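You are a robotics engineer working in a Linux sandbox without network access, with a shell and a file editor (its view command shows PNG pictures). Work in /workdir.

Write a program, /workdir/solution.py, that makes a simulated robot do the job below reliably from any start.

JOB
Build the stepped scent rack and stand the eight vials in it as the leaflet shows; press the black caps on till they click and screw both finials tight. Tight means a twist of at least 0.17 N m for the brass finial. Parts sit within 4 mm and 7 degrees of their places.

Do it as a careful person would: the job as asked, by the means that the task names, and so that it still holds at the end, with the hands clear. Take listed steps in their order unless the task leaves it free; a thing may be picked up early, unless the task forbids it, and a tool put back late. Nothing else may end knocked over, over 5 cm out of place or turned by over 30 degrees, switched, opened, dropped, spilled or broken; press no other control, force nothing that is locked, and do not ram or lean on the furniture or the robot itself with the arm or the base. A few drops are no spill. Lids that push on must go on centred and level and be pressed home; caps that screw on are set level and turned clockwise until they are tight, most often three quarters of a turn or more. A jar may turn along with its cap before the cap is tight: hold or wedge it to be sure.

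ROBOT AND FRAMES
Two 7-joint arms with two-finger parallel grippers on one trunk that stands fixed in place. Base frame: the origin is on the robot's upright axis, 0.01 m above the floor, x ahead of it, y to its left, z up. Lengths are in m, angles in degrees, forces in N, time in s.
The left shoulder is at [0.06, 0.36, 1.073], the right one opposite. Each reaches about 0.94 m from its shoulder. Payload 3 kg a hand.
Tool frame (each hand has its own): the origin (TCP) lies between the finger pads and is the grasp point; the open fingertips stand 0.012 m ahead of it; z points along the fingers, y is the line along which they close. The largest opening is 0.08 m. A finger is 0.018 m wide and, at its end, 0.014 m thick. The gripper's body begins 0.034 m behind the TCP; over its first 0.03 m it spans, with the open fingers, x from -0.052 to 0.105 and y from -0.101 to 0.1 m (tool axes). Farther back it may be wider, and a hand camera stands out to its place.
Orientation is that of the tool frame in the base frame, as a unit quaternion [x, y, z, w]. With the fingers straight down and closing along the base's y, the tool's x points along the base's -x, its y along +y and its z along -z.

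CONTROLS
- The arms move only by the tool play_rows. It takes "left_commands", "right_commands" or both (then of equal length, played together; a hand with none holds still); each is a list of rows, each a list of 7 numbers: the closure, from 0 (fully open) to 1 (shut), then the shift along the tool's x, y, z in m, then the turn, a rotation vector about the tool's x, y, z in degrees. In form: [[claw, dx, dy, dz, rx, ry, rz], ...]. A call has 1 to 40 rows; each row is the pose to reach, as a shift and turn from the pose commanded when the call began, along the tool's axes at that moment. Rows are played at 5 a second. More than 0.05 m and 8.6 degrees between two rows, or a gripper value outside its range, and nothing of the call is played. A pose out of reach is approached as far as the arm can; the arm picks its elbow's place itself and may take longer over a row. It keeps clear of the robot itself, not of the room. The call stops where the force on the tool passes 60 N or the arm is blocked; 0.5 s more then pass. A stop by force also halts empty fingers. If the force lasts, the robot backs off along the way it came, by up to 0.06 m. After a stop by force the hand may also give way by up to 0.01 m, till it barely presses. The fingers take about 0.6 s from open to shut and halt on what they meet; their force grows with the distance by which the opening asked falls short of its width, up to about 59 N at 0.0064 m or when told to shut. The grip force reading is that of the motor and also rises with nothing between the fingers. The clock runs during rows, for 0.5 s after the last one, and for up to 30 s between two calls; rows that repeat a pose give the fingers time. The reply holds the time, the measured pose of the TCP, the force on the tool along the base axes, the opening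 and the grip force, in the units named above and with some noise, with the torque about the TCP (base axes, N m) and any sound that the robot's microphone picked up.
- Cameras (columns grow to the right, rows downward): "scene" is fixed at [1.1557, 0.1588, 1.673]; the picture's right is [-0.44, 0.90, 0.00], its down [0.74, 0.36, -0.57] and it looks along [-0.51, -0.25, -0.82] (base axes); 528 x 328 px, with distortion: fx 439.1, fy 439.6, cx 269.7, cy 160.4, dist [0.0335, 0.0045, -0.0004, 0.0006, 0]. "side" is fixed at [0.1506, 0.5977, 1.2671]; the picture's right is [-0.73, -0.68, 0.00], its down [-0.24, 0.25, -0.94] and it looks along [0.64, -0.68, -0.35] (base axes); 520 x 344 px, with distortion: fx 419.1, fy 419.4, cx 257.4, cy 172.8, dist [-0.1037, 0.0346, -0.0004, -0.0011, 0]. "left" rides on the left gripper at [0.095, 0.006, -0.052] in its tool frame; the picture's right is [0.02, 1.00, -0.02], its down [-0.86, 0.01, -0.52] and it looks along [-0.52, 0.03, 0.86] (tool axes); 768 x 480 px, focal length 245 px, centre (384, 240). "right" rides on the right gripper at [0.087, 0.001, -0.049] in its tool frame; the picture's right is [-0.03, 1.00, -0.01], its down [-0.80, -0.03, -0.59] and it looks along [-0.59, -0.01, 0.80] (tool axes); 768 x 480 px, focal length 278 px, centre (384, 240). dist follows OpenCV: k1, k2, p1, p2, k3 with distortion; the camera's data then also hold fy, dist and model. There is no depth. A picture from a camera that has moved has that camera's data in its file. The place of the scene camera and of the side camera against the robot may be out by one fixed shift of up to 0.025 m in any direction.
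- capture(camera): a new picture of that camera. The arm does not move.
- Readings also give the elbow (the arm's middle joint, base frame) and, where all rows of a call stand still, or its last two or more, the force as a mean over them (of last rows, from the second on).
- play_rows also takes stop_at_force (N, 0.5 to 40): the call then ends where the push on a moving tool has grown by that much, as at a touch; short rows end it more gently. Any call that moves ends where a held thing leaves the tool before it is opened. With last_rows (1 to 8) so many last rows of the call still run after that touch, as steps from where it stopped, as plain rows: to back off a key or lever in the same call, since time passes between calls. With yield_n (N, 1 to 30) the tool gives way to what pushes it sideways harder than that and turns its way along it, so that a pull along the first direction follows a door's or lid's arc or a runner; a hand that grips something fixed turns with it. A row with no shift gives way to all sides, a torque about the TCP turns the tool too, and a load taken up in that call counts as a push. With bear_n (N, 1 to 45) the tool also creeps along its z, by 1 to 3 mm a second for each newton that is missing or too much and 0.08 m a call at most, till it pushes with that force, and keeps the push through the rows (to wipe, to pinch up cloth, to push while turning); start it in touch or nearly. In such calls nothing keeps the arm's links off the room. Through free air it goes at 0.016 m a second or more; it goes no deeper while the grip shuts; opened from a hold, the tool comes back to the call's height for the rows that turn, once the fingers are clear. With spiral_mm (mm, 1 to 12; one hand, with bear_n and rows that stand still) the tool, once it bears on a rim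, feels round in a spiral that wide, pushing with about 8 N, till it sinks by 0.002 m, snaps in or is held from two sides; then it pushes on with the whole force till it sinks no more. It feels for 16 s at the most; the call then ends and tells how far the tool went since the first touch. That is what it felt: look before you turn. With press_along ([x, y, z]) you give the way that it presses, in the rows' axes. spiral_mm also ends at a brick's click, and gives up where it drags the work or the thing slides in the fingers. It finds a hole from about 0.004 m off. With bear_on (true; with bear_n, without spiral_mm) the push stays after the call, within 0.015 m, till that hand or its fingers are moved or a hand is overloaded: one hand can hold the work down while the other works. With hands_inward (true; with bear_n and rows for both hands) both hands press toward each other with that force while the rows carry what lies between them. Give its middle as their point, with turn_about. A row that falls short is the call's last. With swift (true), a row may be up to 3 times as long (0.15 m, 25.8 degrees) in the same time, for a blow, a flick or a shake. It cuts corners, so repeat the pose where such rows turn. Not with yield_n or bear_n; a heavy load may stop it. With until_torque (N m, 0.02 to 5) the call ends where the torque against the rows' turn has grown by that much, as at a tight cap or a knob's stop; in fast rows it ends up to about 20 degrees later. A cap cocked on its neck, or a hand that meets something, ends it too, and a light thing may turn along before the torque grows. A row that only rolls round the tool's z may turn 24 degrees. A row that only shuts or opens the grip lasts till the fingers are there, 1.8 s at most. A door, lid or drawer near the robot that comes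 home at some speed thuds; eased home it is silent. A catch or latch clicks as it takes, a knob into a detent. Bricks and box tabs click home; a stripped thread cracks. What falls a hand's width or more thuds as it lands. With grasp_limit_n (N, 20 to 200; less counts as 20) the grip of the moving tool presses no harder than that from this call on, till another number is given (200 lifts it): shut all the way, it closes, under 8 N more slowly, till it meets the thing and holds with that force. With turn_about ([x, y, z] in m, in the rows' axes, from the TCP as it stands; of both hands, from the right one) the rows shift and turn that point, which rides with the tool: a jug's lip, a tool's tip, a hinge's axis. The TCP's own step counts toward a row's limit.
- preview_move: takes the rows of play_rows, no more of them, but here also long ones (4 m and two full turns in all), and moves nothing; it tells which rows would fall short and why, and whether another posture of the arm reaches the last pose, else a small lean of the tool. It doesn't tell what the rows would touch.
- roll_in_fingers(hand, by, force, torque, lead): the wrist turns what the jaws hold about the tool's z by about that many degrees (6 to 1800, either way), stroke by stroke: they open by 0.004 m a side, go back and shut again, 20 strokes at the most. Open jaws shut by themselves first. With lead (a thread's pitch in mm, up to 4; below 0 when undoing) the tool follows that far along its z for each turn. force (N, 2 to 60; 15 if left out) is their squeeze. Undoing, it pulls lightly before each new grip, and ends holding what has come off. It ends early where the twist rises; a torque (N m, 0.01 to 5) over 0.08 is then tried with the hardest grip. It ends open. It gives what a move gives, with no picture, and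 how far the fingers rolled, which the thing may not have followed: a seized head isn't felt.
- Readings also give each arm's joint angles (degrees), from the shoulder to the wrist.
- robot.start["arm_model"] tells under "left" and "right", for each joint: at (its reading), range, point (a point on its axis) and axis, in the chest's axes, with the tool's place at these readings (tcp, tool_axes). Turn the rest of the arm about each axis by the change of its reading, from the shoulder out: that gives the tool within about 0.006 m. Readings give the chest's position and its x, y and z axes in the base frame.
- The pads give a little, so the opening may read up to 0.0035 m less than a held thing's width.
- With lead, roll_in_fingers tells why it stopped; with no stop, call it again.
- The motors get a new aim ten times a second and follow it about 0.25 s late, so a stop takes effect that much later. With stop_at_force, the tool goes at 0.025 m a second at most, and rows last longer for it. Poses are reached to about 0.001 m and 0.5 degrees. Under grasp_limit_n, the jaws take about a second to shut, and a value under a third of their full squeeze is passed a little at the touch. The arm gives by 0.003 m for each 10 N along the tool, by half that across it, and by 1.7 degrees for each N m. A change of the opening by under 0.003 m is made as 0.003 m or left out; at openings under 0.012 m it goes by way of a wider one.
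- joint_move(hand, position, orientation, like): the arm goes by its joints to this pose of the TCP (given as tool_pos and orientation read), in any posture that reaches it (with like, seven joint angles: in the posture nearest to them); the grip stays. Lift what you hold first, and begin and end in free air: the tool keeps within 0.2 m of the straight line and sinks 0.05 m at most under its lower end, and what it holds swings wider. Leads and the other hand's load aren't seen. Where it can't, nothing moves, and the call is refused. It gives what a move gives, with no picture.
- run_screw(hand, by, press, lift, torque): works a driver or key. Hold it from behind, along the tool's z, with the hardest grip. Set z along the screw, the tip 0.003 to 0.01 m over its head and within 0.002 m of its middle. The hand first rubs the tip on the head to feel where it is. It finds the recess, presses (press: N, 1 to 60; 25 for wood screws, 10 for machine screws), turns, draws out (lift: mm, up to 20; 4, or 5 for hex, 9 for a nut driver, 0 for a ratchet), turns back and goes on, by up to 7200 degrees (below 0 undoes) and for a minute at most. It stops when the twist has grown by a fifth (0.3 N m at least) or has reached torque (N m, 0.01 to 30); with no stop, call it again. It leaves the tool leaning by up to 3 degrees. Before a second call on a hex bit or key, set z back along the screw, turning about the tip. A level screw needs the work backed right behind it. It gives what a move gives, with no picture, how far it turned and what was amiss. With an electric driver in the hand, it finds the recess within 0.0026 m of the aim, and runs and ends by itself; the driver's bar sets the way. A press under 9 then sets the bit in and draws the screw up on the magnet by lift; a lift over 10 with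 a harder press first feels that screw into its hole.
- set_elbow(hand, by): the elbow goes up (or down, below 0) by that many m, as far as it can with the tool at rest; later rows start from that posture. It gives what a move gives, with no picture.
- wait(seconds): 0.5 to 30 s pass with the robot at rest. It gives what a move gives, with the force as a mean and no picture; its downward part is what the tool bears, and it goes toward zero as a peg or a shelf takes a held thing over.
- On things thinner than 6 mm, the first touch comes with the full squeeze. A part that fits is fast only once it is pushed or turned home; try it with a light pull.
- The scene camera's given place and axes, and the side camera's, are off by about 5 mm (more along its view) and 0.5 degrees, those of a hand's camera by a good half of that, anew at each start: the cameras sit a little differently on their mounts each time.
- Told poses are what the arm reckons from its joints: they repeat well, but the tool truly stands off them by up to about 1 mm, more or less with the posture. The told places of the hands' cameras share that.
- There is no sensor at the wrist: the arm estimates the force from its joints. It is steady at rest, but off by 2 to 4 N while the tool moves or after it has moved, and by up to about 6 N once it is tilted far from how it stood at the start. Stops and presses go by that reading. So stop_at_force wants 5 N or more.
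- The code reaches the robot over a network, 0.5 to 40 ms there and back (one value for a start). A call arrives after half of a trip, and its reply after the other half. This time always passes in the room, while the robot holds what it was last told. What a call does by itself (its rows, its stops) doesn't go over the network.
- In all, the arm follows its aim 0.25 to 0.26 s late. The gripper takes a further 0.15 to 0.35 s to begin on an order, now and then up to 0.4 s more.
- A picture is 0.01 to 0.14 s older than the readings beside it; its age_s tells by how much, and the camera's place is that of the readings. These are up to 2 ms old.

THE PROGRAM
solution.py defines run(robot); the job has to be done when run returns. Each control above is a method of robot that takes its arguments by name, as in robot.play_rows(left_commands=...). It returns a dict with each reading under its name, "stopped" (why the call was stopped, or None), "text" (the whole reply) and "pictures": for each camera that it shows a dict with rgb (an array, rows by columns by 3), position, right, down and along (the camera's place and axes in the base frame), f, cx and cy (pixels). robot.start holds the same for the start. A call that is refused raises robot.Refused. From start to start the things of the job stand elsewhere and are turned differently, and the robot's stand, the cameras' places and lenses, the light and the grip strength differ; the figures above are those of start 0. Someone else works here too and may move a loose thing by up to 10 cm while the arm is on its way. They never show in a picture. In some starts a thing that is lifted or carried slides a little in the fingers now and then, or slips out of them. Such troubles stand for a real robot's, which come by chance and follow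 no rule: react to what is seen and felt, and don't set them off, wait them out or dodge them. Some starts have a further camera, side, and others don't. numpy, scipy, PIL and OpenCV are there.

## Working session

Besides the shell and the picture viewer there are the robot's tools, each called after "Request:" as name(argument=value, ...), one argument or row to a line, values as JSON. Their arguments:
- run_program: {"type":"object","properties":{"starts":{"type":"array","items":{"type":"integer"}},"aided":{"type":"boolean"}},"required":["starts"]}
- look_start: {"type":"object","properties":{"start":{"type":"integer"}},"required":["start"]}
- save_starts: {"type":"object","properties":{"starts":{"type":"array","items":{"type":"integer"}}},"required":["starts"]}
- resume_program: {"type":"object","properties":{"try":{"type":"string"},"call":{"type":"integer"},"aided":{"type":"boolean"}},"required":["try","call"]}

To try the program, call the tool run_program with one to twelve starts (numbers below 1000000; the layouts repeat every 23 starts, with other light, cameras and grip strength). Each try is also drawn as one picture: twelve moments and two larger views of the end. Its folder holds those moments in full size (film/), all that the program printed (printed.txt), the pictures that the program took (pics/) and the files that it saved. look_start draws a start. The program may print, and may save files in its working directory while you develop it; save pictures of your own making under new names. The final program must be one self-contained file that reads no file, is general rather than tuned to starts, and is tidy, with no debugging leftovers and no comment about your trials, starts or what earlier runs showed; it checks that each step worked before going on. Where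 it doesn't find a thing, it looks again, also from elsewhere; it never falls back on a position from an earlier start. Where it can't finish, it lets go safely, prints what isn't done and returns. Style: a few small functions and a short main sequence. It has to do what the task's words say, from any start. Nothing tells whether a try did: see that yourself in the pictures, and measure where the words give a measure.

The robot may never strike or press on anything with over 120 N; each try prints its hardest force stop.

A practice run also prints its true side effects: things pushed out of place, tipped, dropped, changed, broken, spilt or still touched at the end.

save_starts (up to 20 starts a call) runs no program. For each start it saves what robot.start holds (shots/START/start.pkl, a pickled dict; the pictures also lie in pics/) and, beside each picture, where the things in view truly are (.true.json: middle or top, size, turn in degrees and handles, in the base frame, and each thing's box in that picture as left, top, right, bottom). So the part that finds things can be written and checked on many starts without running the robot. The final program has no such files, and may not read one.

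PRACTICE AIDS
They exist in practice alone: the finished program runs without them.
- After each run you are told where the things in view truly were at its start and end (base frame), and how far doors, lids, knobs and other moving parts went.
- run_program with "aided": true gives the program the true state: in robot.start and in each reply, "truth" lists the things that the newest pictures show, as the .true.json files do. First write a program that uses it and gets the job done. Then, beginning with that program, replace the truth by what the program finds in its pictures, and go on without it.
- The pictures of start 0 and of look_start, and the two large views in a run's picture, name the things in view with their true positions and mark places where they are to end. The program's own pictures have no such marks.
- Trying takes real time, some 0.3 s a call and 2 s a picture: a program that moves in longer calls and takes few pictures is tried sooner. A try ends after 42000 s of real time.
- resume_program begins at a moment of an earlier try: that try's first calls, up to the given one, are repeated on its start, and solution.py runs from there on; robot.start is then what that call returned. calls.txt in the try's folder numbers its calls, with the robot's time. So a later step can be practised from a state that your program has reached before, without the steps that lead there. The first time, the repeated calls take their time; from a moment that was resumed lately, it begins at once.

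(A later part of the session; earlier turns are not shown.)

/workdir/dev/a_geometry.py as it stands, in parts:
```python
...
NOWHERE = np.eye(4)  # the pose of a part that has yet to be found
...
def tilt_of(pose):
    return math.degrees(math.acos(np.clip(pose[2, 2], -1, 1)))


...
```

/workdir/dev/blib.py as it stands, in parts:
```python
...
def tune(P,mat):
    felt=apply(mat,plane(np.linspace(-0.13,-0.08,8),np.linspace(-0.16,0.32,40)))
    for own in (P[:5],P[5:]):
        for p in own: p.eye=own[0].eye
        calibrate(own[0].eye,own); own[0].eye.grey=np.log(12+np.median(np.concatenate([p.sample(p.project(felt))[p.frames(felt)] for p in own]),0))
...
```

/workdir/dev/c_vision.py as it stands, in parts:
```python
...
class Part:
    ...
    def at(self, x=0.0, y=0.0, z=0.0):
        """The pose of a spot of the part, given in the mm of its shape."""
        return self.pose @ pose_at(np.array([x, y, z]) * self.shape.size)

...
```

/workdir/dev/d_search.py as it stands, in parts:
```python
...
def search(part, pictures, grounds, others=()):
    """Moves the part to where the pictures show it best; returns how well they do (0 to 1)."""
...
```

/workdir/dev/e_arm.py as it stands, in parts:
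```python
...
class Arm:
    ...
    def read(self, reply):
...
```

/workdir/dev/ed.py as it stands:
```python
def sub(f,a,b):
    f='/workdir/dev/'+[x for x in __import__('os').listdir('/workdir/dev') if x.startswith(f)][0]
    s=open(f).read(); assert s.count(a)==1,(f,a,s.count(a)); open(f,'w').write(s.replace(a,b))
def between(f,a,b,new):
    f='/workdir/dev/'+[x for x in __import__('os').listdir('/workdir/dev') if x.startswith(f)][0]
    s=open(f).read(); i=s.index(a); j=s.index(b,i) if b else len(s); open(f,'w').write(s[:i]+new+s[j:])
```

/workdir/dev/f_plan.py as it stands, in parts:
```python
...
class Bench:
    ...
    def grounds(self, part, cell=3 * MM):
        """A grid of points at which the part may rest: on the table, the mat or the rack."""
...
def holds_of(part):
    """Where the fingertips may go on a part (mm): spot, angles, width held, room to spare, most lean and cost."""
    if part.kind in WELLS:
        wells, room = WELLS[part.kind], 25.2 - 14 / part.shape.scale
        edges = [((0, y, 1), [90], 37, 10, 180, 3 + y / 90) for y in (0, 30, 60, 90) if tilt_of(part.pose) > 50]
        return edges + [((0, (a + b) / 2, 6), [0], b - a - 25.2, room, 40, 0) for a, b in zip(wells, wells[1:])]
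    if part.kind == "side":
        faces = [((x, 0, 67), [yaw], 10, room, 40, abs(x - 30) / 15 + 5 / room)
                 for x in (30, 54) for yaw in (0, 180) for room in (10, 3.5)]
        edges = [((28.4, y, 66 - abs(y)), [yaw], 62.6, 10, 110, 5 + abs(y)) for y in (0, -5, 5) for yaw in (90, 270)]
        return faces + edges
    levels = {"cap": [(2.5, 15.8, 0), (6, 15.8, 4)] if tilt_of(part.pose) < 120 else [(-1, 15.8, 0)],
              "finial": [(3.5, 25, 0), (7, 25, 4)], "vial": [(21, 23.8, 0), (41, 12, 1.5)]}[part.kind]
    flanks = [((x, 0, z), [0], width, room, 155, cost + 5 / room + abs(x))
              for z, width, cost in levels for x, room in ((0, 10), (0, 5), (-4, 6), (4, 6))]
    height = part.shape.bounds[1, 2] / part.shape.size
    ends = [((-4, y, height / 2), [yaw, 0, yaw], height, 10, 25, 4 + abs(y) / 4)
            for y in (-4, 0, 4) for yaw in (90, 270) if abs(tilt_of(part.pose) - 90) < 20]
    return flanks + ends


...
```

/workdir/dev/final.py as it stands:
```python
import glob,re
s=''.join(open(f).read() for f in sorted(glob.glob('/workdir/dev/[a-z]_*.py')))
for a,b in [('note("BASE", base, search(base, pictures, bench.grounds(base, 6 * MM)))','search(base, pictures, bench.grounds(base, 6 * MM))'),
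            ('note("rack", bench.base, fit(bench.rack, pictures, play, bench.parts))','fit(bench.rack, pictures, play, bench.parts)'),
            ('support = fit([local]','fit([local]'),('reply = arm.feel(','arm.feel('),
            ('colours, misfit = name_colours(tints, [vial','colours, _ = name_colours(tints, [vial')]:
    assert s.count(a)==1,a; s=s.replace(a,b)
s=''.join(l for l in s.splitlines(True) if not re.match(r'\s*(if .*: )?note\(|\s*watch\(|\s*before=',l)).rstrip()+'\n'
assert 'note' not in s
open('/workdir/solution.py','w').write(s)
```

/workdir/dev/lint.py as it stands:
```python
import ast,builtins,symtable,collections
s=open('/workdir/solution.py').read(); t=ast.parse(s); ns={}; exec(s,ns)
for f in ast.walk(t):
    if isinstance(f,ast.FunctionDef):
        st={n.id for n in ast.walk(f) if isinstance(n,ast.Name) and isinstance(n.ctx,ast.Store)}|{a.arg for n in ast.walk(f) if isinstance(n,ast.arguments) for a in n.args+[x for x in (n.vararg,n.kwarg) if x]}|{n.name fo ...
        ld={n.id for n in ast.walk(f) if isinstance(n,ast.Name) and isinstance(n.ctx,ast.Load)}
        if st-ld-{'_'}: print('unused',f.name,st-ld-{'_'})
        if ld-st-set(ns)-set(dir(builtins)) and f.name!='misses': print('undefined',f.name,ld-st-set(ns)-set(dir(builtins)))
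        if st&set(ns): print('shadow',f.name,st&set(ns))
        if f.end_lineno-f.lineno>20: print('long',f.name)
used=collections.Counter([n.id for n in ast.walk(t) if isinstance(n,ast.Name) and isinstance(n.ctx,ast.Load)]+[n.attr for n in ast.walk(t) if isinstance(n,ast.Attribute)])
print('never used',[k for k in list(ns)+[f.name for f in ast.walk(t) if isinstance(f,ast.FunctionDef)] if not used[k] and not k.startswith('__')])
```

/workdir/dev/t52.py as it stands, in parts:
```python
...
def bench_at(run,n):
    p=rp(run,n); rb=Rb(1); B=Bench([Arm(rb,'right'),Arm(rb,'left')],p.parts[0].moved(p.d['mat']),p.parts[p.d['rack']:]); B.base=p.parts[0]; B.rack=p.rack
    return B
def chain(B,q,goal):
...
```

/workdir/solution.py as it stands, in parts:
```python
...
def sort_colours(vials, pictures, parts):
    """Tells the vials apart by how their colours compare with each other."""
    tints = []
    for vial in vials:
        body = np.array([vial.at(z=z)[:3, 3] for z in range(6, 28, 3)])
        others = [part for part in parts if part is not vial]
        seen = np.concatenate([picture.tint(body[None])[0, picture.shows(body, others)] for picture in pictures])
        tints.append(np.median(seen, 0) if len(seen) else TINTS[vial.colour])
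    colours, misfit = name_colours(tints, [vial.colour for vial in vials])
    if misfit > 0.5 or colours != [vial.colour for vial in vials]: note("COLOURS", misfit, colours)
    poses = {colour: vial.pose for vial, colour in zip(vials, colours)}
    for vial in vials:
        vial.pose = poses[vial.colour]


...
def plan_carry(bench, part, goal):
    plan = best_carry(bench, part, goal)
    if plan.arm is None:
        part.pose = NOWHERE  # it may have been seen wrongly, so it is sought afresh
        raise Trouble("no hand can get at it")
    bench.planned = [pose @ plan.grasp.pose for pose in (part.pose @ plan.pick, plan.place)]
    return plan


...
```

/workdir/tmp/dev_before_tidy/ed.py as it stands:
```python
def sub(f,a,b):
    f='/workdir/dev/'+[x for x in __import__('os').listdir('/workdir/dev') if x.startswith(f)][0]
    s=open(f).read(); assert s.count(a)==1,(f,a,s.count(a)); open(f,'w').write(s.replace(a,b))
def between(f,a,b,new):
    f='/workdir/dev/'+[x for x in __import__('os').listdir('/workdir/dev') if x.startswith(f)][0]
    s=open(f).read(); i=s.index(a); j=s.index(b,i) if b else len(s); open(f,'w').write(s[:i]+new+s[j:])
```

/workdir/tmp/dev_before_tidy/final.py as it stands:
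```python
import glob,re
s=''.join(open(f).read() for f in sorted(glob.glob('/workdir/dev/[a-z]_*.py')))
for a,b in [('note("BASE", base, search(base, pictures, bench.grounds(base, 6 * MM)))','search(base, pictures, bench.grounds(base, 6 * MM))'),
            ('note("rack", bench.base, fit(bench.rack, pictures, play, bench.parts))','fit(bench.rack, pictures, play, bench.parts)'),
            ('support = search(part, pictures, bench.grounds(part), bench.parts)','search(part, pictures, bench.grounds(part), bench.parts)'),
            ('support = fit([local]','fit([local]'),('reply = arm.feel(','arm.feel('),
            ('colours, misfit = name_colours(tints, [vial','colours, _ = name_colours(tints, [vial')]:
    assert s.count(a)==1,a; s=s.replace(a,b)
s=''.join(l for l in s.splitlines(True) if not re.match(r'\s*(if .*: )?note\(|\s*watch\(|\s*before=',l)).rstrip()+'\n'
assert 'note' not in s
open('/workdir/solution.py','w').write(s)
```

Request:
run_program(
  starts=[2,3,4,6,7,10,12,19],
)

```text
start 2: the program ran to its end; ended at 2296 s after 1160 calls; force stops 0; side effects: organ cap11 on the floor; organ finial1 on the floor; picture: runs/043_start2/film.png
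truly, at the start (base frame, m): stepped side middle [0.721, -0.133, 0.886], turned 88.0 degrees; stepped side middle [0.726, -0.055, 0.886], turned 86.0 degrees; three well rail middle [0.661, -0.517, 0.847], turned 90.0 degrees; red essence vial middle [0.804, 0.031, 0.859], turned 7.0 degrees; teal essence vial middle [0.746, -0.004, 0.859], turned -89.0 degrees; purple essence vial middle [0.794, -0.019, 0.859], turned 67.0 degrees; three well rail middle [0.574, -0.493, 0.847], turned 82.0 degrees; pink essence vial middle [0.68, 0.084, 0.859], turned -36.0 degrees; orange essence vial middle [0.616, 0.085, 0.859], turned -49.0 degrees; green essence vial middle [0.601, 0.037, 0.859], turned -153.0 degrees; two well rail middle [0.751, -0.506, 0.847], turned 98.0 degrees; yellow essence vial middle [0.682, -0.016, 0.859], turned 161.0 degrees; blue essence vial middle [0.603, -0.023, 0.859], turned 71.0 degrees; black pin cap middle [0.569, -0.267, 0.841], turned -175.0 degrees; black pin cap middle [0.582, -0.3, 0.841], turned -164.0 degrees; black pin cap middle [0.593, -0.116, 0.841], turned -125.0 degrees
truly, at the end (base frame, m): stepped side middle [0.721, -0.175, 0.892], turned -94.0 degrees; stepped side middle [0.711, -0.352, 0.892], turned -94.0 degrees; three well rail middle [0.676, -0.261, 0.874], turned 87.0 degrees; red essence vial middle [0.679, -0.214, 0.896], turned -41.0 degrees; teal essence vial middle [0.677, -0.261, 0.896], turned -106.0 degrees; purple essence vial middle [0.674, -0.308, 0.896], turned 60.0 degrees; three well rail middle [0.715, -0.263, 0.901], turned 87.0 degrees; pink essence vial middle [0.717, -0.216, 0.924], turned -69.0 degrees; orange essence vial middle [0.715, -0.263, 0.924], turned -79.0 degrees; green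 essence vial middle [0.713, -0.31, 0.924], turned 173.0 degrees; two well rail middle [0.755, -0.266, 0.929], turned 86.0 degrees; yellow essence vial middle [0.756, -0.239, 0.951], turned 143.0 degrees; blue essence vial middle [0.753, -0.295, 0.951], turned 99.0 degrees; black pin cap middle [0.681, -0.172, 0.888], turned 153.0 degrees; black pin cap middle [0.634, -0.279, 0.841], turned -30.0 degrees; black pin cap middle [0.711, -0.352, 0.916], turned -174.0 degrees
                                                                                                                                                                                                                                                                                                                                                                                                                                                                                                                                                                                                                                                                                                                                                                                                                                                                                                                                                                                                                                                                                                                                                                                                                                                                                                                                                                                                                                                                                                                                                                                                                                                                                                                                                                                                                                                                                                                                                                                                    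                                                                                                                                                                                                                                                                                                                                                                                                                                                                                                                                                                                            end

start 3: the program ran to its end; ended at 3562 s after 1869 calls; force stops 0; side effects: organ vial red broken; picture: runs/043_start3/film.png
truly, at the start (base frame, m): stepped side middle [0.747, 0.059, 0.889], turned 91.0 degrees; stepped side middle [0.747, 0.111, 0.889], turned 91.0 degrees; three well rail middle [0.718, -0.348, 0.85], turned 91.0 degrees; red essence vial middle [0.694, 0.215, 0.862], turned -86.0 degrees; teal essence vial middle [0.726, 0.158, 0.862], turned 127.0 degrees; purple essence vial middle [0.744, 0.235, 0.862], turned 129.0 degrees; three well rail middle [0.611, -0.389, 0.846], turned 94.0 degrees; pink essence vial middle [0.684, 0.152, 0.862], turned -72.0 degrees; orange essence vial middle [0.782, 0.173, 0.862], turned 73.0 degrees; green essence vial middle [0.628, 0.2, 0.862], turned -2.0 degrees; two well rail middle [0.779, -0.335, 0.85], turned 84.0 degrees; yellow essence vial middle [0.623, 0.114, 0.862], turned 46.0 degrees; blue essence vial middle [0.618, 0.16, 0.862], turned 152.0 degrees; black pin cap middle [0.588, -0.074, 0.836], turned -88.0 degrees; black pin cap middle [0.656, 0.071, 0.844], turned 166.0 degrees; black pin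 cap middle [0.59, -0.168, 0.836], turned -8.0 degrees
truly, at the end (base frame, m): stepped side middle [0.755, -0.189, 0.895], turned -89.0 degrees; stepped side middle [0.753, -0.011, 0.895], turned -89.0 degrees; three well rail middle [0.714, -0.099, 0.877], turned 90.0 degrees; red essence vial middle [-9.368, 54.606, -59.976], turned 114.0 degrees; teal essence vial middle [0.714, -0.099, 0.9], turned 126.0 degrees; purple essence vial middle [0.714, -0.147, 0.9], turned 129.0 degrees; three well rail middle [0.754, -0.099, 0.905], turned 91.0 degrees; pink essence vial middle [0.687, 0.153, 0.862], turned -79.0 degrees; orange essence vial middle [0.869, 0.183, 0.84], turned -167.0 degrees; green essence vial middle [0.755, -0.147, 0.927], turned -47.0 degrees; two well rail middle [0.794, -0.099, 0.932], turned 90.0 degrees; yellow essence vial middle [0.793, -0.071, 0.955], turned 32.0 degrees; blue essence vial middle [0.793, -0.127, 0.955], turned 161.0 degrees; black pin cap middle [0.755, -0.188, 0.919], turned 41.0 degrees; black pin cap middle [0.714, -0.011, 0.891], turned 93.0 degrees; black pin cap middle [0.753, -0.011, 0.919], turned 22.0 degrees
                                                                                                                                                                                                                                                                                                                                                                                                                                                                                                                                                                                                                                                                                                                                                                                                                                                                                                                                                                                                                                                                                                                                                                                                                                                         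                                                                                                                                                                                                                                                                                                                                                                                                                                                                                                                                                                                                                                                                                                                                                                                                                                                                                                                                                                                                                                                                                                                                                                                                                                                                                                                                       end

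start 4: the program ran to its end; ended at 3183 s after 1754 calls; force stops 0; side effects: none; picture: runs/043_start4/film.png
truly, at the start (base frame, m): stepped side middle [0.778, -0.038, 0.885], turned 94.0 degrees; stepped side middle [0.766, 0.031, 0.885], turned 96.0 degrees; three well rail middle [0.773, -0.41, 0.848], turned 103.0 degrees; red essence vial middle [0.705, 0.069, 0.859], turned 44.0 degrees; purple essence vial middle [0.691, 0.152, 0.859], turned -67.0 degrees; teal essence vial middle [0.647, 0.152, 0.859], turned 3.0 degrees; three well rail middle [0.71, -0.401, 0.848], turned 107.0 degrees; yellow essence vial middle [0.733, 0.147, 0.859], turned 165.0 degrees; pink essence vial middle [0.816, 0.086, 0.859], turned -20.0 degrees; blue essence vial middle [0.659, 0.09, 0.859], turned -94.0 degrees; two well rail middle [0.864, -0.387, 0.848], turned 103.0 degrees; orange essence vial middle [0.754, 0.11, 0.859], turned 177.0 degrees; green essence vial middle [0.808, 0.145, 0.859], turned -124.0 degrees; black pin cap middle [0.636, -0.224, 0.834], turned 0.0 degrees; black pin cap middle [0.71, -0.272, 0.841], turned -158.0 degrees; black pin cap middle [0.641, -0.07, 0.841], turned -52.0 degrees
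truly, at the end (base frame, m): stepped side middle [0.801, -0.256, 0.891], turned -84.0 degrees; stepped side middle [0.782, -0.084, 0.891], turned -84.0 degrees; three well rail middle [0.754, -0.174, 0.873], turned 96.0 degrees; red essence vial middle [0.749, -0.128, 0.895], turned 5.0 degrees; purple essence vial middle [0.754, -0.173, 0.895], turned -91.0 degrees; teal essence vial middle [0.648, 0.15, 0.859], turned 2.0 degrees; three well rail middle [0.791, -0.17, 0.9], turned 96.0 degrees; yellow essence vial middle [0.787, -0.124, 0.922], turned 126.0 degrees; pink essence vial middle [0.791, -0.17, 0.922], turned -132.0 degrees; blue essence vial middle [0.796, -0.216, 0.922], turned -117.0 degrees; two well rail middle [0.83, -0.167, 0.927], turned 96.0 degrees; orange essence vial middle [0.827, -0.14, 0.949], turned 137.0 degrees; green essence vial middle [0.833, -0.193, 0.949], turned 166.0 degrees; black pin cap middle [0.782, -0.084, 0.914], turned 140.0 degrees; black pin cap middle [0.763, -0.26, 0.888], turned -152.0 degrees; black pin cap middle [0.763, -0.216, 0.878], turned 61.0 degrees
                                                                                                                                                                                                                                                                                                                                                                                                                                                                                                                                                                                                                                                                                                                                                                                                                                                                                                                                                                                                                                                                                                                                                                                                                                                                                                                    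                                                                                                                                                                                                                                                                                                                                                                                                                                                                                                                                                                                                                                                                                                                                                                                                                                                                                                                                                                                                                                                                                                                                                                                                                                                                            end

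start 6: the program ran to its end; ended at 2743 s after 1322 calls; force stops 0; side effects: organ finial1 on the floor; organ vial yellow broken; picture: runs/043_start6/film.png
truly, at the start (base frame, m): stepped side middle [0.739, -0.064, 0.881], turned 93.0 degrees; stepped side middle [0.737, -0.014, 0.881], turned 93.0 degrees; three well rail middle [0.723, -0.452, 0.842], turned 87.0 degrees; red essence vial middle [0.674, 0.115, 0.854], turned -50.0 degrees; green essence vial middle [0.63, 0.105, 0.854], turned -135.0 degrees; orange essence vial middle [0.764, 0.048, 0.854], turned 12.0 degrees; three well rail middle [0.642, -0.462, 0.842], turned 84.0 degrees; pink essence vial middle [0.596, -0.003, 0.854], turned -132.0 degrees; yellow essence vial middle [0.785, 0.076, 0.854], turned -10.0 degrees; teal essence vial middle [0.661, 0.036, 0.854], turned 43.0 degrees; two well rail middle [0.785, -0.445, 0.842], turned 80.0 degrees; purple essence vial middle [0.714, 0.108, 0.854], turned 10.0 degrees; blue essence vial middle [0.725, 0.034, 0.854], turned 111.0 degrees; black pin cap middle [0.638, -0.014, 0.836], turned -90.0 degrees; black pin cap middle [0.579, -0.077, 0.828], turned 85.0 degrees; black pin cap middle [0.652, -0.185, 0.836], turned -180.0 degrees
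truly, at the end (base frame, m): stepped side middle [0.746, -0.131, 0.886], turned -87.0 degrees; stepped side middle [0.754, -0.305, 0.886], turned -88.0 degrees; three well rail middle [0.751, -0.218, 0.896], turned 93.0 degrees; red essence vial middle [0.709, -0.174, 0.891], turned -37.0 degrees; green essence vial middle [0.712, -0.219, 0.891], turned -163.0 degrees; orange essence vial middle [0.752, -0.218, 0.918], turned 0.0 degrees; three well rail middle [0.712, -0.22, 0.868], turned 93.0 degrees; pink essence vial middle [0.75, -0.172, 0.918], turned -145.0 degrees; yellow essence vial middle [-11.383, 56.121, -59.977], turned 118.0 degrees; teal essence vial middle [0.753, -0.266, 0.918], turned 15.0 degrees; two well rail middle [0.789, -0.216, 0.923], turned 92.0 degrees; purple essence vial middle [0.788, -0.19, 0.945], turned -2.0 degrees; blue essence vial middle [0.79, -0.244, 0.945], turned 32.0 degrees; black pin cap middle [0.754, -0.305, 0.91], turned 61.0 degrees; black pin cap middle [0.746, -0.131, 0.91], turned -128.0 degrees; black pin cap middle [0.708, -0.132, 0.883], turned -176.0 degrees
                                                                                                                                                                                                                                                                                                                                                                                                                                                                                                                                                                                                                                                                                                                                                                                                                                                                                                                                                                                                                                                                                                                                                                                                                                                                                                             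                                                                                                                                                                                                                                                                                                                                                                                                                                                                                                                                                                                                                                                                                                                                                                                                                                                                                                                                                                                                                                                                                                                                                                                                                                                                                   end

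start 7: the program ran to its end; ended at 1925 s after 1077 calls; force stops 0; side effects: none; picture: runs/043_start7/film.png
truly, at the start (base frame, m): stepped side middle [0.754, 0.044, 0.875], turned 91.0 degrees; stepped side middle [0.756, 0.096, 0.875], turned 94.0 degrees; three well rail middle [0.817, -0.349, 0.837], turned 91.0 degrees; red essence vial middle [0.726, 0.168, 0.848], turned -82.0 degrees; teal essence vial middle [0.689, 0.123, 0.848], turned -56.0 degrees; purple essence vial middle [0.792, 0.214, 0.848], turned 160.0 degrees; three well rail middle [0.656, -0.356, 0.837], turned 90.0 degrees; pink essence vial middle [0.679, 0.181, 0.848], turned 103.0 degrees; orange essence vial middle [0.747, 0.125, 0.848], turned 39.0 degrees; green essence vial middle [0.651, 0.11, 0.848], turned -77.0 degrees; two well rail middle [0.734, -0.378, 0.837], turned 106.0 degrees; yellow essence vial middle [0.619, 0.144, 0.848], turned 29.0 degrees; blue essence vial middle [0.792, 0.164, 0.848], turned 151.0 degrees; black pin cap middle [0.768, 0.003, 0.83], turned 167.0 degrees; black pin cap middle [0.599, 0.059, 0.823], turned -129.0 degrees; black pin cap middle [0.654, -0.096, 0.83], turned 114.0 degrees
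truly, at the end (base frame, m): stepped side middle [0.773, -0.211, 0.88], turned -88.0 degrees; stepped side middle [0.766, -0.038, 0.88], turned -88.0 degrees; three well rail middle [0.77, -0.125, 0.889], turned 92.0 degrees; red essence vial middle [0.73, -0.08, 0.885], turned -80.0 degrees; teal essence vial middle [0.732, -0.126, 0.885], turned -72.0 degrees; purple essence vial middle [0.733, -0.173, 0.885], turned 147.0 degrees; three well rail middle [0.732, -0.126, 0.863], turned 93.0 degrees; pink essence vial middle [0.769, -0.078, 0.911], turned 45.0 degrees; orange essence vial middle [0.77, -0.124, 0.911], turned 26.0 degrees; green essence vial middle [0.772, -0.17, 0.911], turned -104.0 degrees; two well rail middle [0.808, -0.123, 0.916], turned 92.0 degrees; yellow essence vial middle [0.807, -0.096, 0.938], turned 31.0 degrees; blue essence vial middle [0.809, -0.15, 0.938], turned 66.0 degrees; black pin cap middle [0.766, -0.038, 0.904], turned -44.0 degrees; black pin cap middle [0.773, -0.211, 0.904], turned -126.0 degrees; black pin cap middle [0.728, -0.04, 0.877], turned 122.0 degrees
                                                                                                                                                                                                                                                                                                                                                                                                                                                                                                                                                                                                                                                                                                                                                                                                                                                                                                                                                                                                                                                                                                                                                                                                                                                                                                                    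                                                                                                                                                                                                                                                                                                                                                                                                                                                                                                                                                                                                                                                                                                                                                                                                                                                                                                                                                                                                                                                                                                                                                                                                                                                                            end

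start 10: the program ran to its end; ended at 3101 s after 1759 calls; force stops 0; side effects: none; picture: runs/043_start10/film.png
truly, at the start (base frame, m): stepped side middle [0.739, -0.135, 0.875], turned 87.0 degrees; stepped side middle [0.73, -0.103, 0.875], turned 88.0 degrees; three well rail middle [0.686, -0.531, 0.836], turned -85.0 degrees; red essence vial middle [0.667, -0.032, 0.848], turned -156.0 degrees; purple essence vial middle [0.79, -0.024, 0.848], turned 34.0 degrees; teal essence vial middle [0.806, 0.037, 0.848], turned 10.0 degrees; three well rail middle [0.621, -0.518, 0.836], turned 88.0 degrees; orange essence vial middle [0.711, -0.061, 0.848], turned 79.0 degrees; green essence vial middle [0.606, -0.028, 0.848], turned -87.0 degrees; pink essence vial middle [0.748, 0.007, 0.848], turned 156.0 degrees; two well rail middle [0.755, -0.534, 0.836], turned -93.0 degrees; blue essence vial middle [0.683, 0.045, 0.848], turned -50.0 degrees; yellow essence vial middle [0.623, 0.035, 0.848], turned -168.0 degrees; black pin cap middle [0.579, -0.168, 0.822], turned -68.0 degrees; black pin cap middle [0.605, -0.116, 0.83], turned 131.0 degrees; black pin cap middle [0.646, -0.219, 0.83], turned 172.0 degrees
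truly, at the end (base frame, m): stepped side middle [0.732, -0.377, 0.88], turned -93.0 degrees; stepped side middle [0.741, -0.203, 0.88], turned -93.0 degrees; three well rail middle [0.698, -0.287, 0.862], turned -93.0 degrees; red essence vial middle [0.668, -0.031, 0.848], turned -154.0 degrees; purple essence vial middle [0.699, -0.287, 0.885], turned 16.0 degrees; teal essence vial middle [0.696, -0.334, 0.885], turned -23.0 degrees; three well rail middle [0.737, -0.29, 0.89], turned 87.0 degrees; orange essence vial middle [0.739, -0.243, 0.912], turned 62.0 degrees; green essence vial middle [0.737, -0.289, 0.912], turned -130.0 degrees; pink essence vial middle [0.736, -0.336, 0.912], turned 123.0 degrees; two well rail middle [0.775, -0.292, 0.917], turned -93.0 degrees; blue essence vial middle [0.776, -0.265, 0.939], turned -68.0 degrees; yellow essence vial middle [0.773, -0.319, 0.939], turned 132.0 degrees; black pin cap middle [0.732, -0.377, 0.904], turned 70.0 degrees; black pin cap middle [0.693, -0.375, 0.877], turned 127.0 degrees; black pin cap middle [0.702, -0.2, 0.877], turned -161.0 degrees
                                                                                                                                                                                                                                                                                                                                                                                                                                                                                                                                                                                                                                                                                                                                                                                                                                                                                                                                                                                                                                                                                                                                                                                                                                                                                                             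                                                                                                                                                                                                                                                                                                                                                                                                                                                                                                                                                                                                                                                                                                                                                                                                                                                                                                                                                                                                                                                                                                                                                                                                                                                                                   end

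start 12: the program ran to its end; ended at 3262 s after 1707 calls; force stops 0; side effects: organ cap10 on the floor; organ cap11 on the floor; organ finial1 on the floor; picture: runs/043_start12/film.png
truly, at the start (base frame, m): stepped side middle [0.695, 0.017, 0.879], turned 92.0 degrees; stepped side middle [0.693, 0.068, 0.879], turned 92.0 degrees; three well rail middle [0.684, -0.375, 0.84], turned 90.0 degrees; red essence vial middle [0.691, 0.185, 0.852], turned -120.0 degrees; green essence vial middle [0.636, 0.095, 0.852], turned 60.0 degrees; teal essence vial middle [0.67, 0.115, 0.852], turned 95.0 degrees; three well rail middle [0.738, -0.406, 0.84], turned 90.0 degrees; orange essence vial middle [0.724, 0.168, 0.852], turned -144.0 degrees; yellow essence vial middle [0.619, 0.139, 0.852], turned 140.0 degrees; blue essence vial middle [0.757, 0.106, 0.852], turned -71.0 degrees; two well rail middle [0.59, -0.397, 0.84], turned 76.0 degrees; pink essence vial middle [0.559, 0.172, 0.852], turned -24.0 degrees; purple essence vial middle [0.595, 0.096, 0.852], turned -175.0 degrees; black pin cap middle [0.556, -0.052, 0.834], turned -56.0 degrees; black pin cap middle [0.608, -0.086, 0.834], turned -174.0 degrees; black pin cap middle [0.598, -0.007, 0.834], turned 67.0 degrees
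truly, at the end (base frame, m): stepped side middle [0.709, -0.226, 0.885], turned -87.0 degrees; stepped side middle [0.702, -0.051, 0.885], turned -88.0 degrees; three well rail middle [0.706, -0.138, 0.894], turned 92.0 degrees; red essence vial middle [0.666, -0.094, 0.889], turned -117.0 degrees; green essence vial middle [0.639, 0.092, 0.852], turned 37.0 degrees; teal essence vial middle [0.67, -0.187, 0.889], turned 68.0 degrees; three well rail middle [0.667, -0.141, 0.867], turned 93.0 degrees; orange essence vial middle [0.705, -0.092, 0.917], turned -142.0 degrees; yellow essence vial middle [0.707, -0.138, 0.917], turned 109.0 degrees; blue essence vial middle [0.709, -0.185, 0.917], turned -95.0 degrees; two well rail middle [0.745, -0.137, 0.921], turned 92.0 degrees; pink essence vial middle [0.745, -0.11, 0.944], turned -37.0 degrees; purple essence vial middle [0.747, -0.164, 0.944], turned -60.0 degrees; black pin cap middle [0.67, -0.228, 0.881], turned -145.0 degrees; black pin cap middle [0.709, -0.226, 0.909], turned -169.0 degrees; black pin cap middle [0.592, 0.286, 0.006], turned 94.0 degrees
                                                                                                                                                                                                                                                                                                                                                                                                                                                                                                                                                                                                                                                                                                                                                                                                                                                                                                                                                                                                                                                                                                                                                                                                                                                                                                             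                                                                                                                                                                                                                                                                                                                                                                                                                                                                                                                                                                                                                                                                                                                                                                                                                                                                                                                                                                                                                                                                                                                                                                                                                                                                                   end

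start 19: the program ran to its end; ended at 1814 s after 994 calls; force stops 0; side effects: none; picture: runs/043_start19/film.png
truly, at the start (base frame, m): stepped side middle [0.796, -0.203, 0.887], turned 84.0 degrees; stepped side middle [0.814, -0.14, 0.887], turned 83.0 degrees; three well rail middle [0.799, -0.58, 0.85], turned 74.0 degrees; red essence vial middle [0.681, -0.102, 0.861], turned -66.0 degrees; purple essence vial middle [0.737, -0.089, 0.861], turned -59.0 degrees; teal essence vial middle [0.761, -0.036, 0.861], turned 48.0 degrees; three well rail middle [0.648, -0.595, 0.85], turned 90.0 degrees; yellow essence vial middle [0.819, -0.074, 0.861], turned -78.0 degrees; pink essence vial middle [0.708, -0.143, 0.861], turned -88.0 degrees; blue essence vial middle [0.696, -0.011, 0.861], turned 2.0 degrees; two well rail middle [0.736, -0.575, 0.85], turned -104.0 degrees; orange essence vial middle [0.869, -0.067, 0.861], turned -113.0 degrees; green essence vial middle [0.842, -0.1, 0.861], turned 112.0 degrees; black pin cap middle [0.646, -0.168, 0.836], turned -170.0 degrees; black pin cap middle [0.652, -0.254, 0.844], turned 132.0 degrees; black pin cap middle [0.691, -0.18, 0.844], turned -59.0 degrees
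truly, at the end (base frame, m): stepped side middle [0.792, -0.268, 0.892], turned -96.0 degrees; stepped side middle [0.776, -0.435, 0.892], turned -96.0 degrees; three well rail middle [0.785, -0.352, 0.901], turned 85.0 degrees; red essence vial middle [0.752, -0.304, 0.896], turned -71.0 degrees; purple essence vial middle [0.747, -0.348, 0.896], turned 7.0 degrees; teal essence vial middle [0.744, -0.393, 0.896], turned 12.0 degrees; three well rail middle [0.748, -0.348, 0.875], turned 84.0 degrees; yellow essence vial middle [0.789, -0.308, 0.922], turned -99.0 degrees; pink essence vial middle [0.785, -0.352, 0.922], turned -129.0 degrees; blue essence vial middle [0.781, -0.397, 0.922], turned -33.0 degrees; two well rail middle [0.821, -0.356, 0.927], turned -95.0 degrees; orange essence vial middle [0.824, -0.329, 0.949], turned -148.0 degrees; green essence vial middle [0.819, -0.382, 0.949], turned 122.0 degrees; black pin cap middle [0.792, -0.268, 0.915], turned 128.0 degrees; black pin cap middle [0.739, -0.431, 0.889], turned -56.0 degrees; black pin cap middle [0.755, -0.265, 0.889], turned -175.0 degrees
                                                                                                                                                                                                                                                                                                                                                                                                                                                                                                                                                                                                                                                                                                                                                                                                                                                                                                                                                                                                                                                                                                                                                                                                                                                                                                        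                                                                                                                                                                                                                                                                                                                                                                                                                                                                                                                                                                                                                                                                                                                                                                                                                                                                                                                                                                                                                                                                                                                                                                                                                                                                                        end
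```

```bash
cd /workdir; cat > dev/dropsum.py <<'E'
import sys,re,glob
for d in sorted(glob.glob('/workdir/runs/%s_*'%sys.argv[1])):
    out=[]; cur=None
    for l in open(d+'/printed.txt'):
        w=l.split()
        if len(w)<2: continue
        if w[1]=='==': cur=[w[0].split('/')[1]+':'+w[-1]]; out.append(cur)
        elif cur is None: continue
        elif w[1]=='DROPPED': cur.append('D'+w[2])
        elif w[1]=='TROUBLE' and not l.strip().endswith('it slipped'): cur.append('['+' '.join(w[-2:])+']')
        elif w[1]=='GAVEUP': cur.append('GAVEUP')
        elif w[1]=='grip': cur.append('g')
        elif 'Error' in l: cur.append(l)
    print(d.split('/')[-1],' | '.join(' '.join(c) for c in out if len(c)>2))
E
python dev/dropsum.py 043
```

```text
043_start10 34:cap g D5 g | 49:cap g D1 g | 64:cap g D2 g | 79:cap g g g g g D11 [at it] [at it] [at it] [at it] GAVEUP | 144:finial g D3 g | 161:finial g [the fingers] g g g D13 g | 198:vial g D2 g g g | 233:vial g D6 g | 260:vial g D0 g | 277:vial g [its place] g [its place] g [its place] g [its place] g [its place] GAVEUP
043_start12 14:side g [the fingers] g | 46:cap g D4 g g g | 69:cap g D4 [at it] [at it] [at it] [at it] GAVEUP | 111:cap g D3 g | 126:cap g D5 [at it] [at it] [at it] [at it] GAVEUP | 173:finial g D6 [at it] [at it] [at it] [at it] GAVEUP | 215:finial g g D7 [at it] [at it] [at it] [at it] GAVEUP | 260:vial g D1 g g | 292:vial g D5 g | 321:vial g D1 g [its place] g [its place] g [its place] g [its place] GAVEUP
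043_start19 34:cap g D5 g g g | 61:cap g D3 g | 76:cap g D0 g | 91:cap g D4 g | 111:finial g D5 g | 128:finial g D7 g | 145:vial g D3 g | 172:vial g D2 g | 199:vial g D8 g g g
043_start2 34:cap g D1 [at it] [at it] [at it] [at it] GAVEUP | 76:cap g D3 g | 93:cap g D8 [at it] g | 118:cap g D1 [at it] [at it] [at it] [at it] GAVEUP | 165:finial g D6 [at it] [at it] [at it] [not seen] GAVEUP | 213:finial g D0 g [the fingers] g | 242:vial g D9 g | 269:vial g D7 g | 296:vial g D1 g
043_start3 34:cap g D2 g g g g g | 69:cap g D0 g | 84:cap g D7 g g g | 107:cap g D0 g | 127:finial g D11 g | 144:finial g g g D11 [at it] [at it] [at it] [at it] GAVEUP | 194:vial g D7 g g g | 231:vial g D2 [at it] [at it] [at it] [at it] GAVEUP | 273:vial g [its place] g [its place] g [its place] g [its place] g [its place] GAVEUP | 353:vial g D7 [at it] [at it] [at it] [at it] GAVEUP
043_start4 19:side g g | 37:cap g D0 g | 52:cap g D5 g | 67:cap g D7 [at it] [at it] [at it] [at it] GAVEUP | 109:cap g D1 g g g | 137:finial g D7 g | 154:finial g D9 [at it] [not seen] [at it] [at it] GAVEUP | 198:vial g g D0 g | 228:vial g D7 [at it] g g g | 272:vial g [its place] g [its place] g [its place] g [its place] g [its place] GAVEUP | 347:vial g D1 g
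043_start6 34:cap g D2 g g g | 61:cap g D2 g g [the fingers] g g | 100:cap g D4 g g g | 123:cap g D6 g g | 148:finial g D3 [at it] [at it] [at it] [at it] GAVEUP | 190:finial g D2 g | 207:vial g D12 g g | 239:vial g D9 g | 261:vial [at it] [at it] [at it] [at it] [at it] GAVEUP | 310:vial g D1 g g
043_start7 34:cap g D3 g g g | 57:cap g D1 g | 72:cap g D7 g | 87:cap g g D1 g | 110:finial g D6 g g | 130:finial g g D0 g | 150:vial g g D5 g g | 185:vial g D0 g | 212:vial g D3 g
```

```bash
cd /workdir; f(){ awk -F'[/ ]' -v a=$2 -v b=$3 '$2>=a && $2<=b' runs/043_start$1/printed.txt | grep -E "^[0-9]" | grep -vE "calibrated|lower|mouth|rack walnut" | cut -c1-150; }; echo 2; f 2 34 60; echo 4; f 4 154 197; echo 6; f 6 207 275; echo 3; f 3 157 175; echo 12; f 12 217 242
```

```text
2
135/34 placed maple three well rail 0.91 d[ 0.1 -0.2  0.5] r[0.  0.1 0. ]
135/34 == black cap
135/34 plan right 1[w16/25 -15/0>11/0]
139/36 settled black cap 0.92 d[-0.1 -0.2 -0.2] r[ 0.  0. -0.]
145/36 grip 14.5 15.6
148/36 DROPPED 1
148/36 TROUBLE black cap: it slipped
176/46 found black cap 0.72 [ 634.  -280.1  840.3] yaw -114.4 tilt 88
176/46 TROUBLE black cap: no hand can get at it
203/56 found black cap 0.78 [ 634.3 -280.   840.2] yaw -114.5 tilt 88
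203/56 TROUBLE black cap: no hand can get at it
4
622/154 placed brass finial 0.76 d[ 0.2 -0.7  6.7] r[ 0.   0.  29.8]
622/154 == brass finial
622/154 plan right 2[w24/34 30/12>21/12]
626/156 settled brass finial 0.79 d[ 0.4 -0.6  0.1] r[ 0.  0. -0.]
632/156 grip 22.5 24.0
635/156 DROPPED 9
635/156 TROUBLE brass finial: it slipped
663/166 found brass finial 0.45 [ 917.3 -225.4  837.2] yaw -149.3 tilt 130
663/166 TROUBLE brass finial: no hand can get at it
689/176 found brass finial 0.32 [618.3 121.1 852.3] yaw 2.1 tilt 92
689/176 plan right RELAY 41[w24/34 -175/2>6/0]
698/178 settled brass finial 0.00 d[-4.3 -3.7 -0.6] r[-10.4  -3.7  -1.2]
698/178 sought brass finial 0.60 d[ 35.  -37.7  11.4] r[ 22.2  25.1 -23.1]
698/178 TROUBLE brass finial: it is not seen
725/188 found brass finial 0.49 [ 885.5 -349.2  837.9] yaw 176.0 tilt 134
725/188 TROUBLE brass finial: no hand can get at it
6
857/207 placed brass finial 0.73 d[-0.4  0.1  6.2] r[ 0.   0.  44.9]
857/207 == blue vial
857/207 plan right 1[w23/33 30/0>17/0]
861/209 settled blue vial 0.77 d[ 1.5 -0.3 -0.3] r[0. 0. 0.]
867/209 grip 21.9 23.1
870/209 DROPPED 12
870/209 TROUBLE blue vial: it slipped
898/219 found blue vial 0.63 [ 795.7 -273.9  941. ] yaw -90.9 tilt 88
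898/219 plan right RELAY 16[w23/33 89/40>3/31]
905/221 settled blue vial 0.74 d[-0.3  0.6  0.3] r[-1.8  1.3 -0. ]
911/221 grip 21.6 23.1
914/222 held blue vial 0.73 d[-0.2 -0.  -0.2] r[ 0.1 -0.5  0. ]
918/222 plan right RELAY 9[w23/33 3/11>3/6]
924/224 settled blue vial 0.78 d[11.3 -1.5 -1.3] r[-0.2 17.   0.2]
924/224 plan right 1[w23/33 3/0>48/0]
928/226 settled blue vial 0.77 d[ 0.3  0.  -0.2] r[ 0.  0. -0.]
934/226 grip 21.6 23.1
937/227 held blue vial 0.69 d[-0.1 -0.1  2. ] r[-0.2 -0.  -0. ]
937/227 slid blue vial 0.72 d[-0.8 -0.1  2.3] r[-0.4  0.8  0. ]
947/229 placed blue vial 0.75 d[ 0.  -0.1 -0.5] r[ 0.   0.  44.9]
947/229 == purple vial
947/229 plan right 1[w23/33 30/6>17/6]
951/231 settled purple vial 0.77 d[ 2.3 -0.2 -0.1] r[0. 0. 0.]
957/231 grip 21.9 23.1
960/232 held purple vial 0.68 d[-0.2  0.1 -0.5] r[ 0.2 -0.1  0. ]
970/234 placed purple vial 0.75 d[ 0.3 -0.8  0.1] r[ 0.   0.  14.9]
970/234 == teal vial
970/234 plan right 1[w23/33 30/0>2/0]
974/236 settled teal vial 0.76 d[ 1.6 -0.2 -0.2] r[0. 0. 0.]
980/236 grip 21.9 23.1
983/237 held teal vial 0.76 d[-0.1  0.1 -0.1] r[ 0.4  0.  -0. ]
993/239 placed teal vial 0.74 d[ 0.3 -1.3 -0.5] r[ 0.   0.  -0.1]
993/239 == yellow vial
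993/239 plan right 4[w23/33 30/18>-13/18]
997/241 settled yellow vial 0.73 d[ 1.7 -1.3  1.4] r[0. 0. 0.]
1003/241 grip 21.9 23.1
1005/241 HEARD heard: crash
1006/241 DROPPED 9
1006/241 TROUBLE yellow vial: it slipped
1034/251 found yellow vial 0.00 [774.6  79.1 846.4] yaw 72.5 tilt 90
1034/251 COLOURS 0.90690227706483 ['red', 'yellow', 'orange', 'green', 'pink']
1034/251 plan right 3[w12/21 30/6>18/6]
1038/251 OFF [-2.4 -2.1 -0.9] [ 0.3 -0.1  0.2] 
1041/253 settled yellow vial 0.77 d[ 1.2 -0.5 -0.4] r[0. 0. 0.]
1047/253 grip 10.5 11.7
1050/254 held yellow vial 0.80 d[ 0.   0.1 -0.5] r[-0.1  0.1  0. ]
1060/256 placed yellow vial 0.70 d[ 0.7 -0.  -0.2] r[ 0.  0. 15.]
1060/256 == pink vial
1060/256 plan right 2[w12/21 30/0>18/0]
1064/258 settled pink vial 0.81 d[ 0.6 -0.4  0. ] r[0. 0. 0.]
1070/258 grip 10.5 11.7
1073/259 held pink vial 0.74 d[-0.  -0.  -0.1] r[0.2 0.  0. ]
1083/261 placed pink vial 0.78 d[ 1.3 -0.  -0.3] r[ 0.  0. 15.]
1083/261 == orange vial
1083/261 plan left RELAY 21[w12/21 -108/29>-87/48]
1090/263 settled orange vial 0.00 d[-1.4 -0.9  1.2] r[12.6  0.3  0.3]
1090/263 sought orange vial 0.87 d[ -30.6 -213.2   -4. ] r[121.6 -31.3 -91.1]
1090/263 TROUBLE orange vial: no hand can get at it
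1116/273 PUSHED maple two well rail 1.00 d[-0.8 -0.1  0.2] r[-0.3  0.3 -0. ]
1116/273 found orange vial 0.44 [ 844.1 -492.7  832. ] yaw -69.5 tilt 72
1116/273 TROUBLE orange vial: no hand can get at it
3
738/164 found brass finial 0.61 [752.2 -48.2 911.7] yaw 160.9 tilt 135
738/164 TROUBLE brass finial: no hand can get at it
764/174 found brass finial 0.59 [753.3 -51.3 912.6] yaw 9.1 tilt 0
764/174 TROUBLE brass finial: no hand can get at it
12
774/217 settled brass finial 0.84 d[0.2 0.3 0.6] r[-1.5 -0.3  0. ]
780/217 grip 23.0 24.4
783/218 held brass finial 0.75 d[-0.1  0.1  0. ] r[ 0.   0.1 -0. ]
787/218 plan right 1[w24/34 7/0>18/0]
793/220 settled brass finial 0.85 d[-0.2 -0.3 -0.2] r[ 0.1 -0.   0. ]
799/220 grip 23.0 24.4
802/220 HEARD heard: thud, thud
802/220 DROPPED 7
802/220 TROUBLE brass finial: it slipped
830/230 found brass finial 0.64 [ 664.5 -146.3  878.5] yaw -114.8 tilt 77
830/230 TROUBLE brass finial: no hand can get at it
856/240 found brass finial 0.60 [ 664.7 -146.2  877.9] yaw -115.6 tilt 77
856/240 TROUBLE brass finial: no hand can get at it
```

```bash
cd /workdir; grep -h -c COLOURS runs/0[234]*/printed.txt | sort | uniq -c; grep COLOURS runs/0[234]*/printed.txt | cut -c1-150 | head -20; python - <<'E'
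exec(open('dev/ed.py').read())
sub('f_','for y in (-4, 0, 4) for yaw','for y in (-7, -4, 0, 4, 7) for yaw')
E
cat > dev/t54.py <<'E'
exec(open('/workdir/dev/t52.py').read().split("if __name__")[0])
B=bench_at('043_start2',46); q=[q for q in B.loose if q.held is not None][0]
P=[rp('043_start2',k) for k in range(37,47)]; tune(P,B.mat.pose); q.pose=NOWHERE
print(search(q,P,B.grounds(q),B.parts),q.middle,tilt_of(q.pose)); print(chain(B,q,B.rack[1].at(-40,0,27.5+14)))
E
python dev/t54.py
```

```text
     97 0
      2 1
      2 2
      1 4
runs/021_start9/printed.txt:151/47 COLOURS 0.5636002883398732 ['red', 'orange', 'yellow', 'green', 'teal', 'blue', 'purple', 'pink']
runs/021_start9/printed.txt:232/73 COLOURS 0.7146045661530182 ['red', 'orange', 'yellow', 'green', 'teal', 'blue', 'purple', 'pink']
runs/023_start9/printed.txt:157/48 COLOURS 0.6101754291474283 ['red', 'orange', 'yellow', 'green', 'teal', 'blue', 'purple', 'pink']
runs/023_start9/printed.txt:360/84 COLOURS 0.5942980793438694 ['red', 'orange', 'yellow', 'green', 'teal', 'blue', 'purple', 'pink']
runs/033_start15/printed.txt:81/26 COLOURS 0.8267342736767173 ['red', 'orange', 'yellow', 'green', 'teal', 'blue', 'pink', 'purple']
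runs/033_start15/printed.txt:114/38 COLOURS 0.6954499377555843 ['red', 'orange', 'yellow', 'green', 'teal', 'blue', 'purple', 'pink']
runs/033_start15/printed.txt:148/50 COLOURS 0.8572965312252827 ['red', 'orange', 'yellow', 'green', 'teal', 'blue', 'pink', 'purple']
runs/033_start15/printed.txt:174/60 COLOURS 0.7742176361245034 ['red', 'orange', 'yellow', 'green', 'teal', 'blue', 'purple', 'pink']
runs/043_start3/printed.txt:1026/243 COLOURS 0.5823504190943822 ['red', 'orange', 'teal', 'purple', 'pink']
runs/043_start6/printed.txt:1034/251 COLOURS 0.90690227706483 ['red', 'yellow', 'orange', 'green', 'pink']
0.7213525176048279 [ 0.634  -0.2801  0.8402] 88.53071830794161
r 89[Ew15/25 -25/6>-94/9]t90(83s) r 20[w16/25 -4/25>11/48]t17(7s) r 1[w16/25 -0/0>11/0]t0(1s)
```

```bash
cd /workdir; python - <<'E'
exec(open('dev/ed.py').read())
sub('d_','''    """Tells the vials apart by how their colours compare with each other."""''','''    """Tells the vials apart by how their colours compare with each other, where that comes out clearly."""''')
sub('d_','''    poses = {colour: vial.pose for vial, colour in zip(vials, colours)}
    for vial in vials:
        vial.pose = poses[vial.colour]
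''','''    poses = {colour: vial.pose for vial, colour in zip(vials, colours) if misfit < 0.6}
    for vial in vials:
        vial.pose = poses.get(vial.colour, vial.pose)
''')
sub('f_','"no hand can get at it"','"it is lost, or lies where no hand can get at it"')
E
python dev/final.py; python dev/lint.py; awk 'length>120' solution.py; wc -l solution.py; grep -nE "note|watch|before=|pickle|open\(" solution.py; cp solution.py tmp/final_v3.py
```

```text
undefined sort_colours {'misfit'}
undefined persist {'trouble'}
undefined run {'trouble'}
shadow __init__ {'mount'}
undefined darkness {'pictures'}
undefined odds {'rails', 'pictures'}
undefined play {'refusal'}
never used ['run', 'run']
1548 solution.py
```

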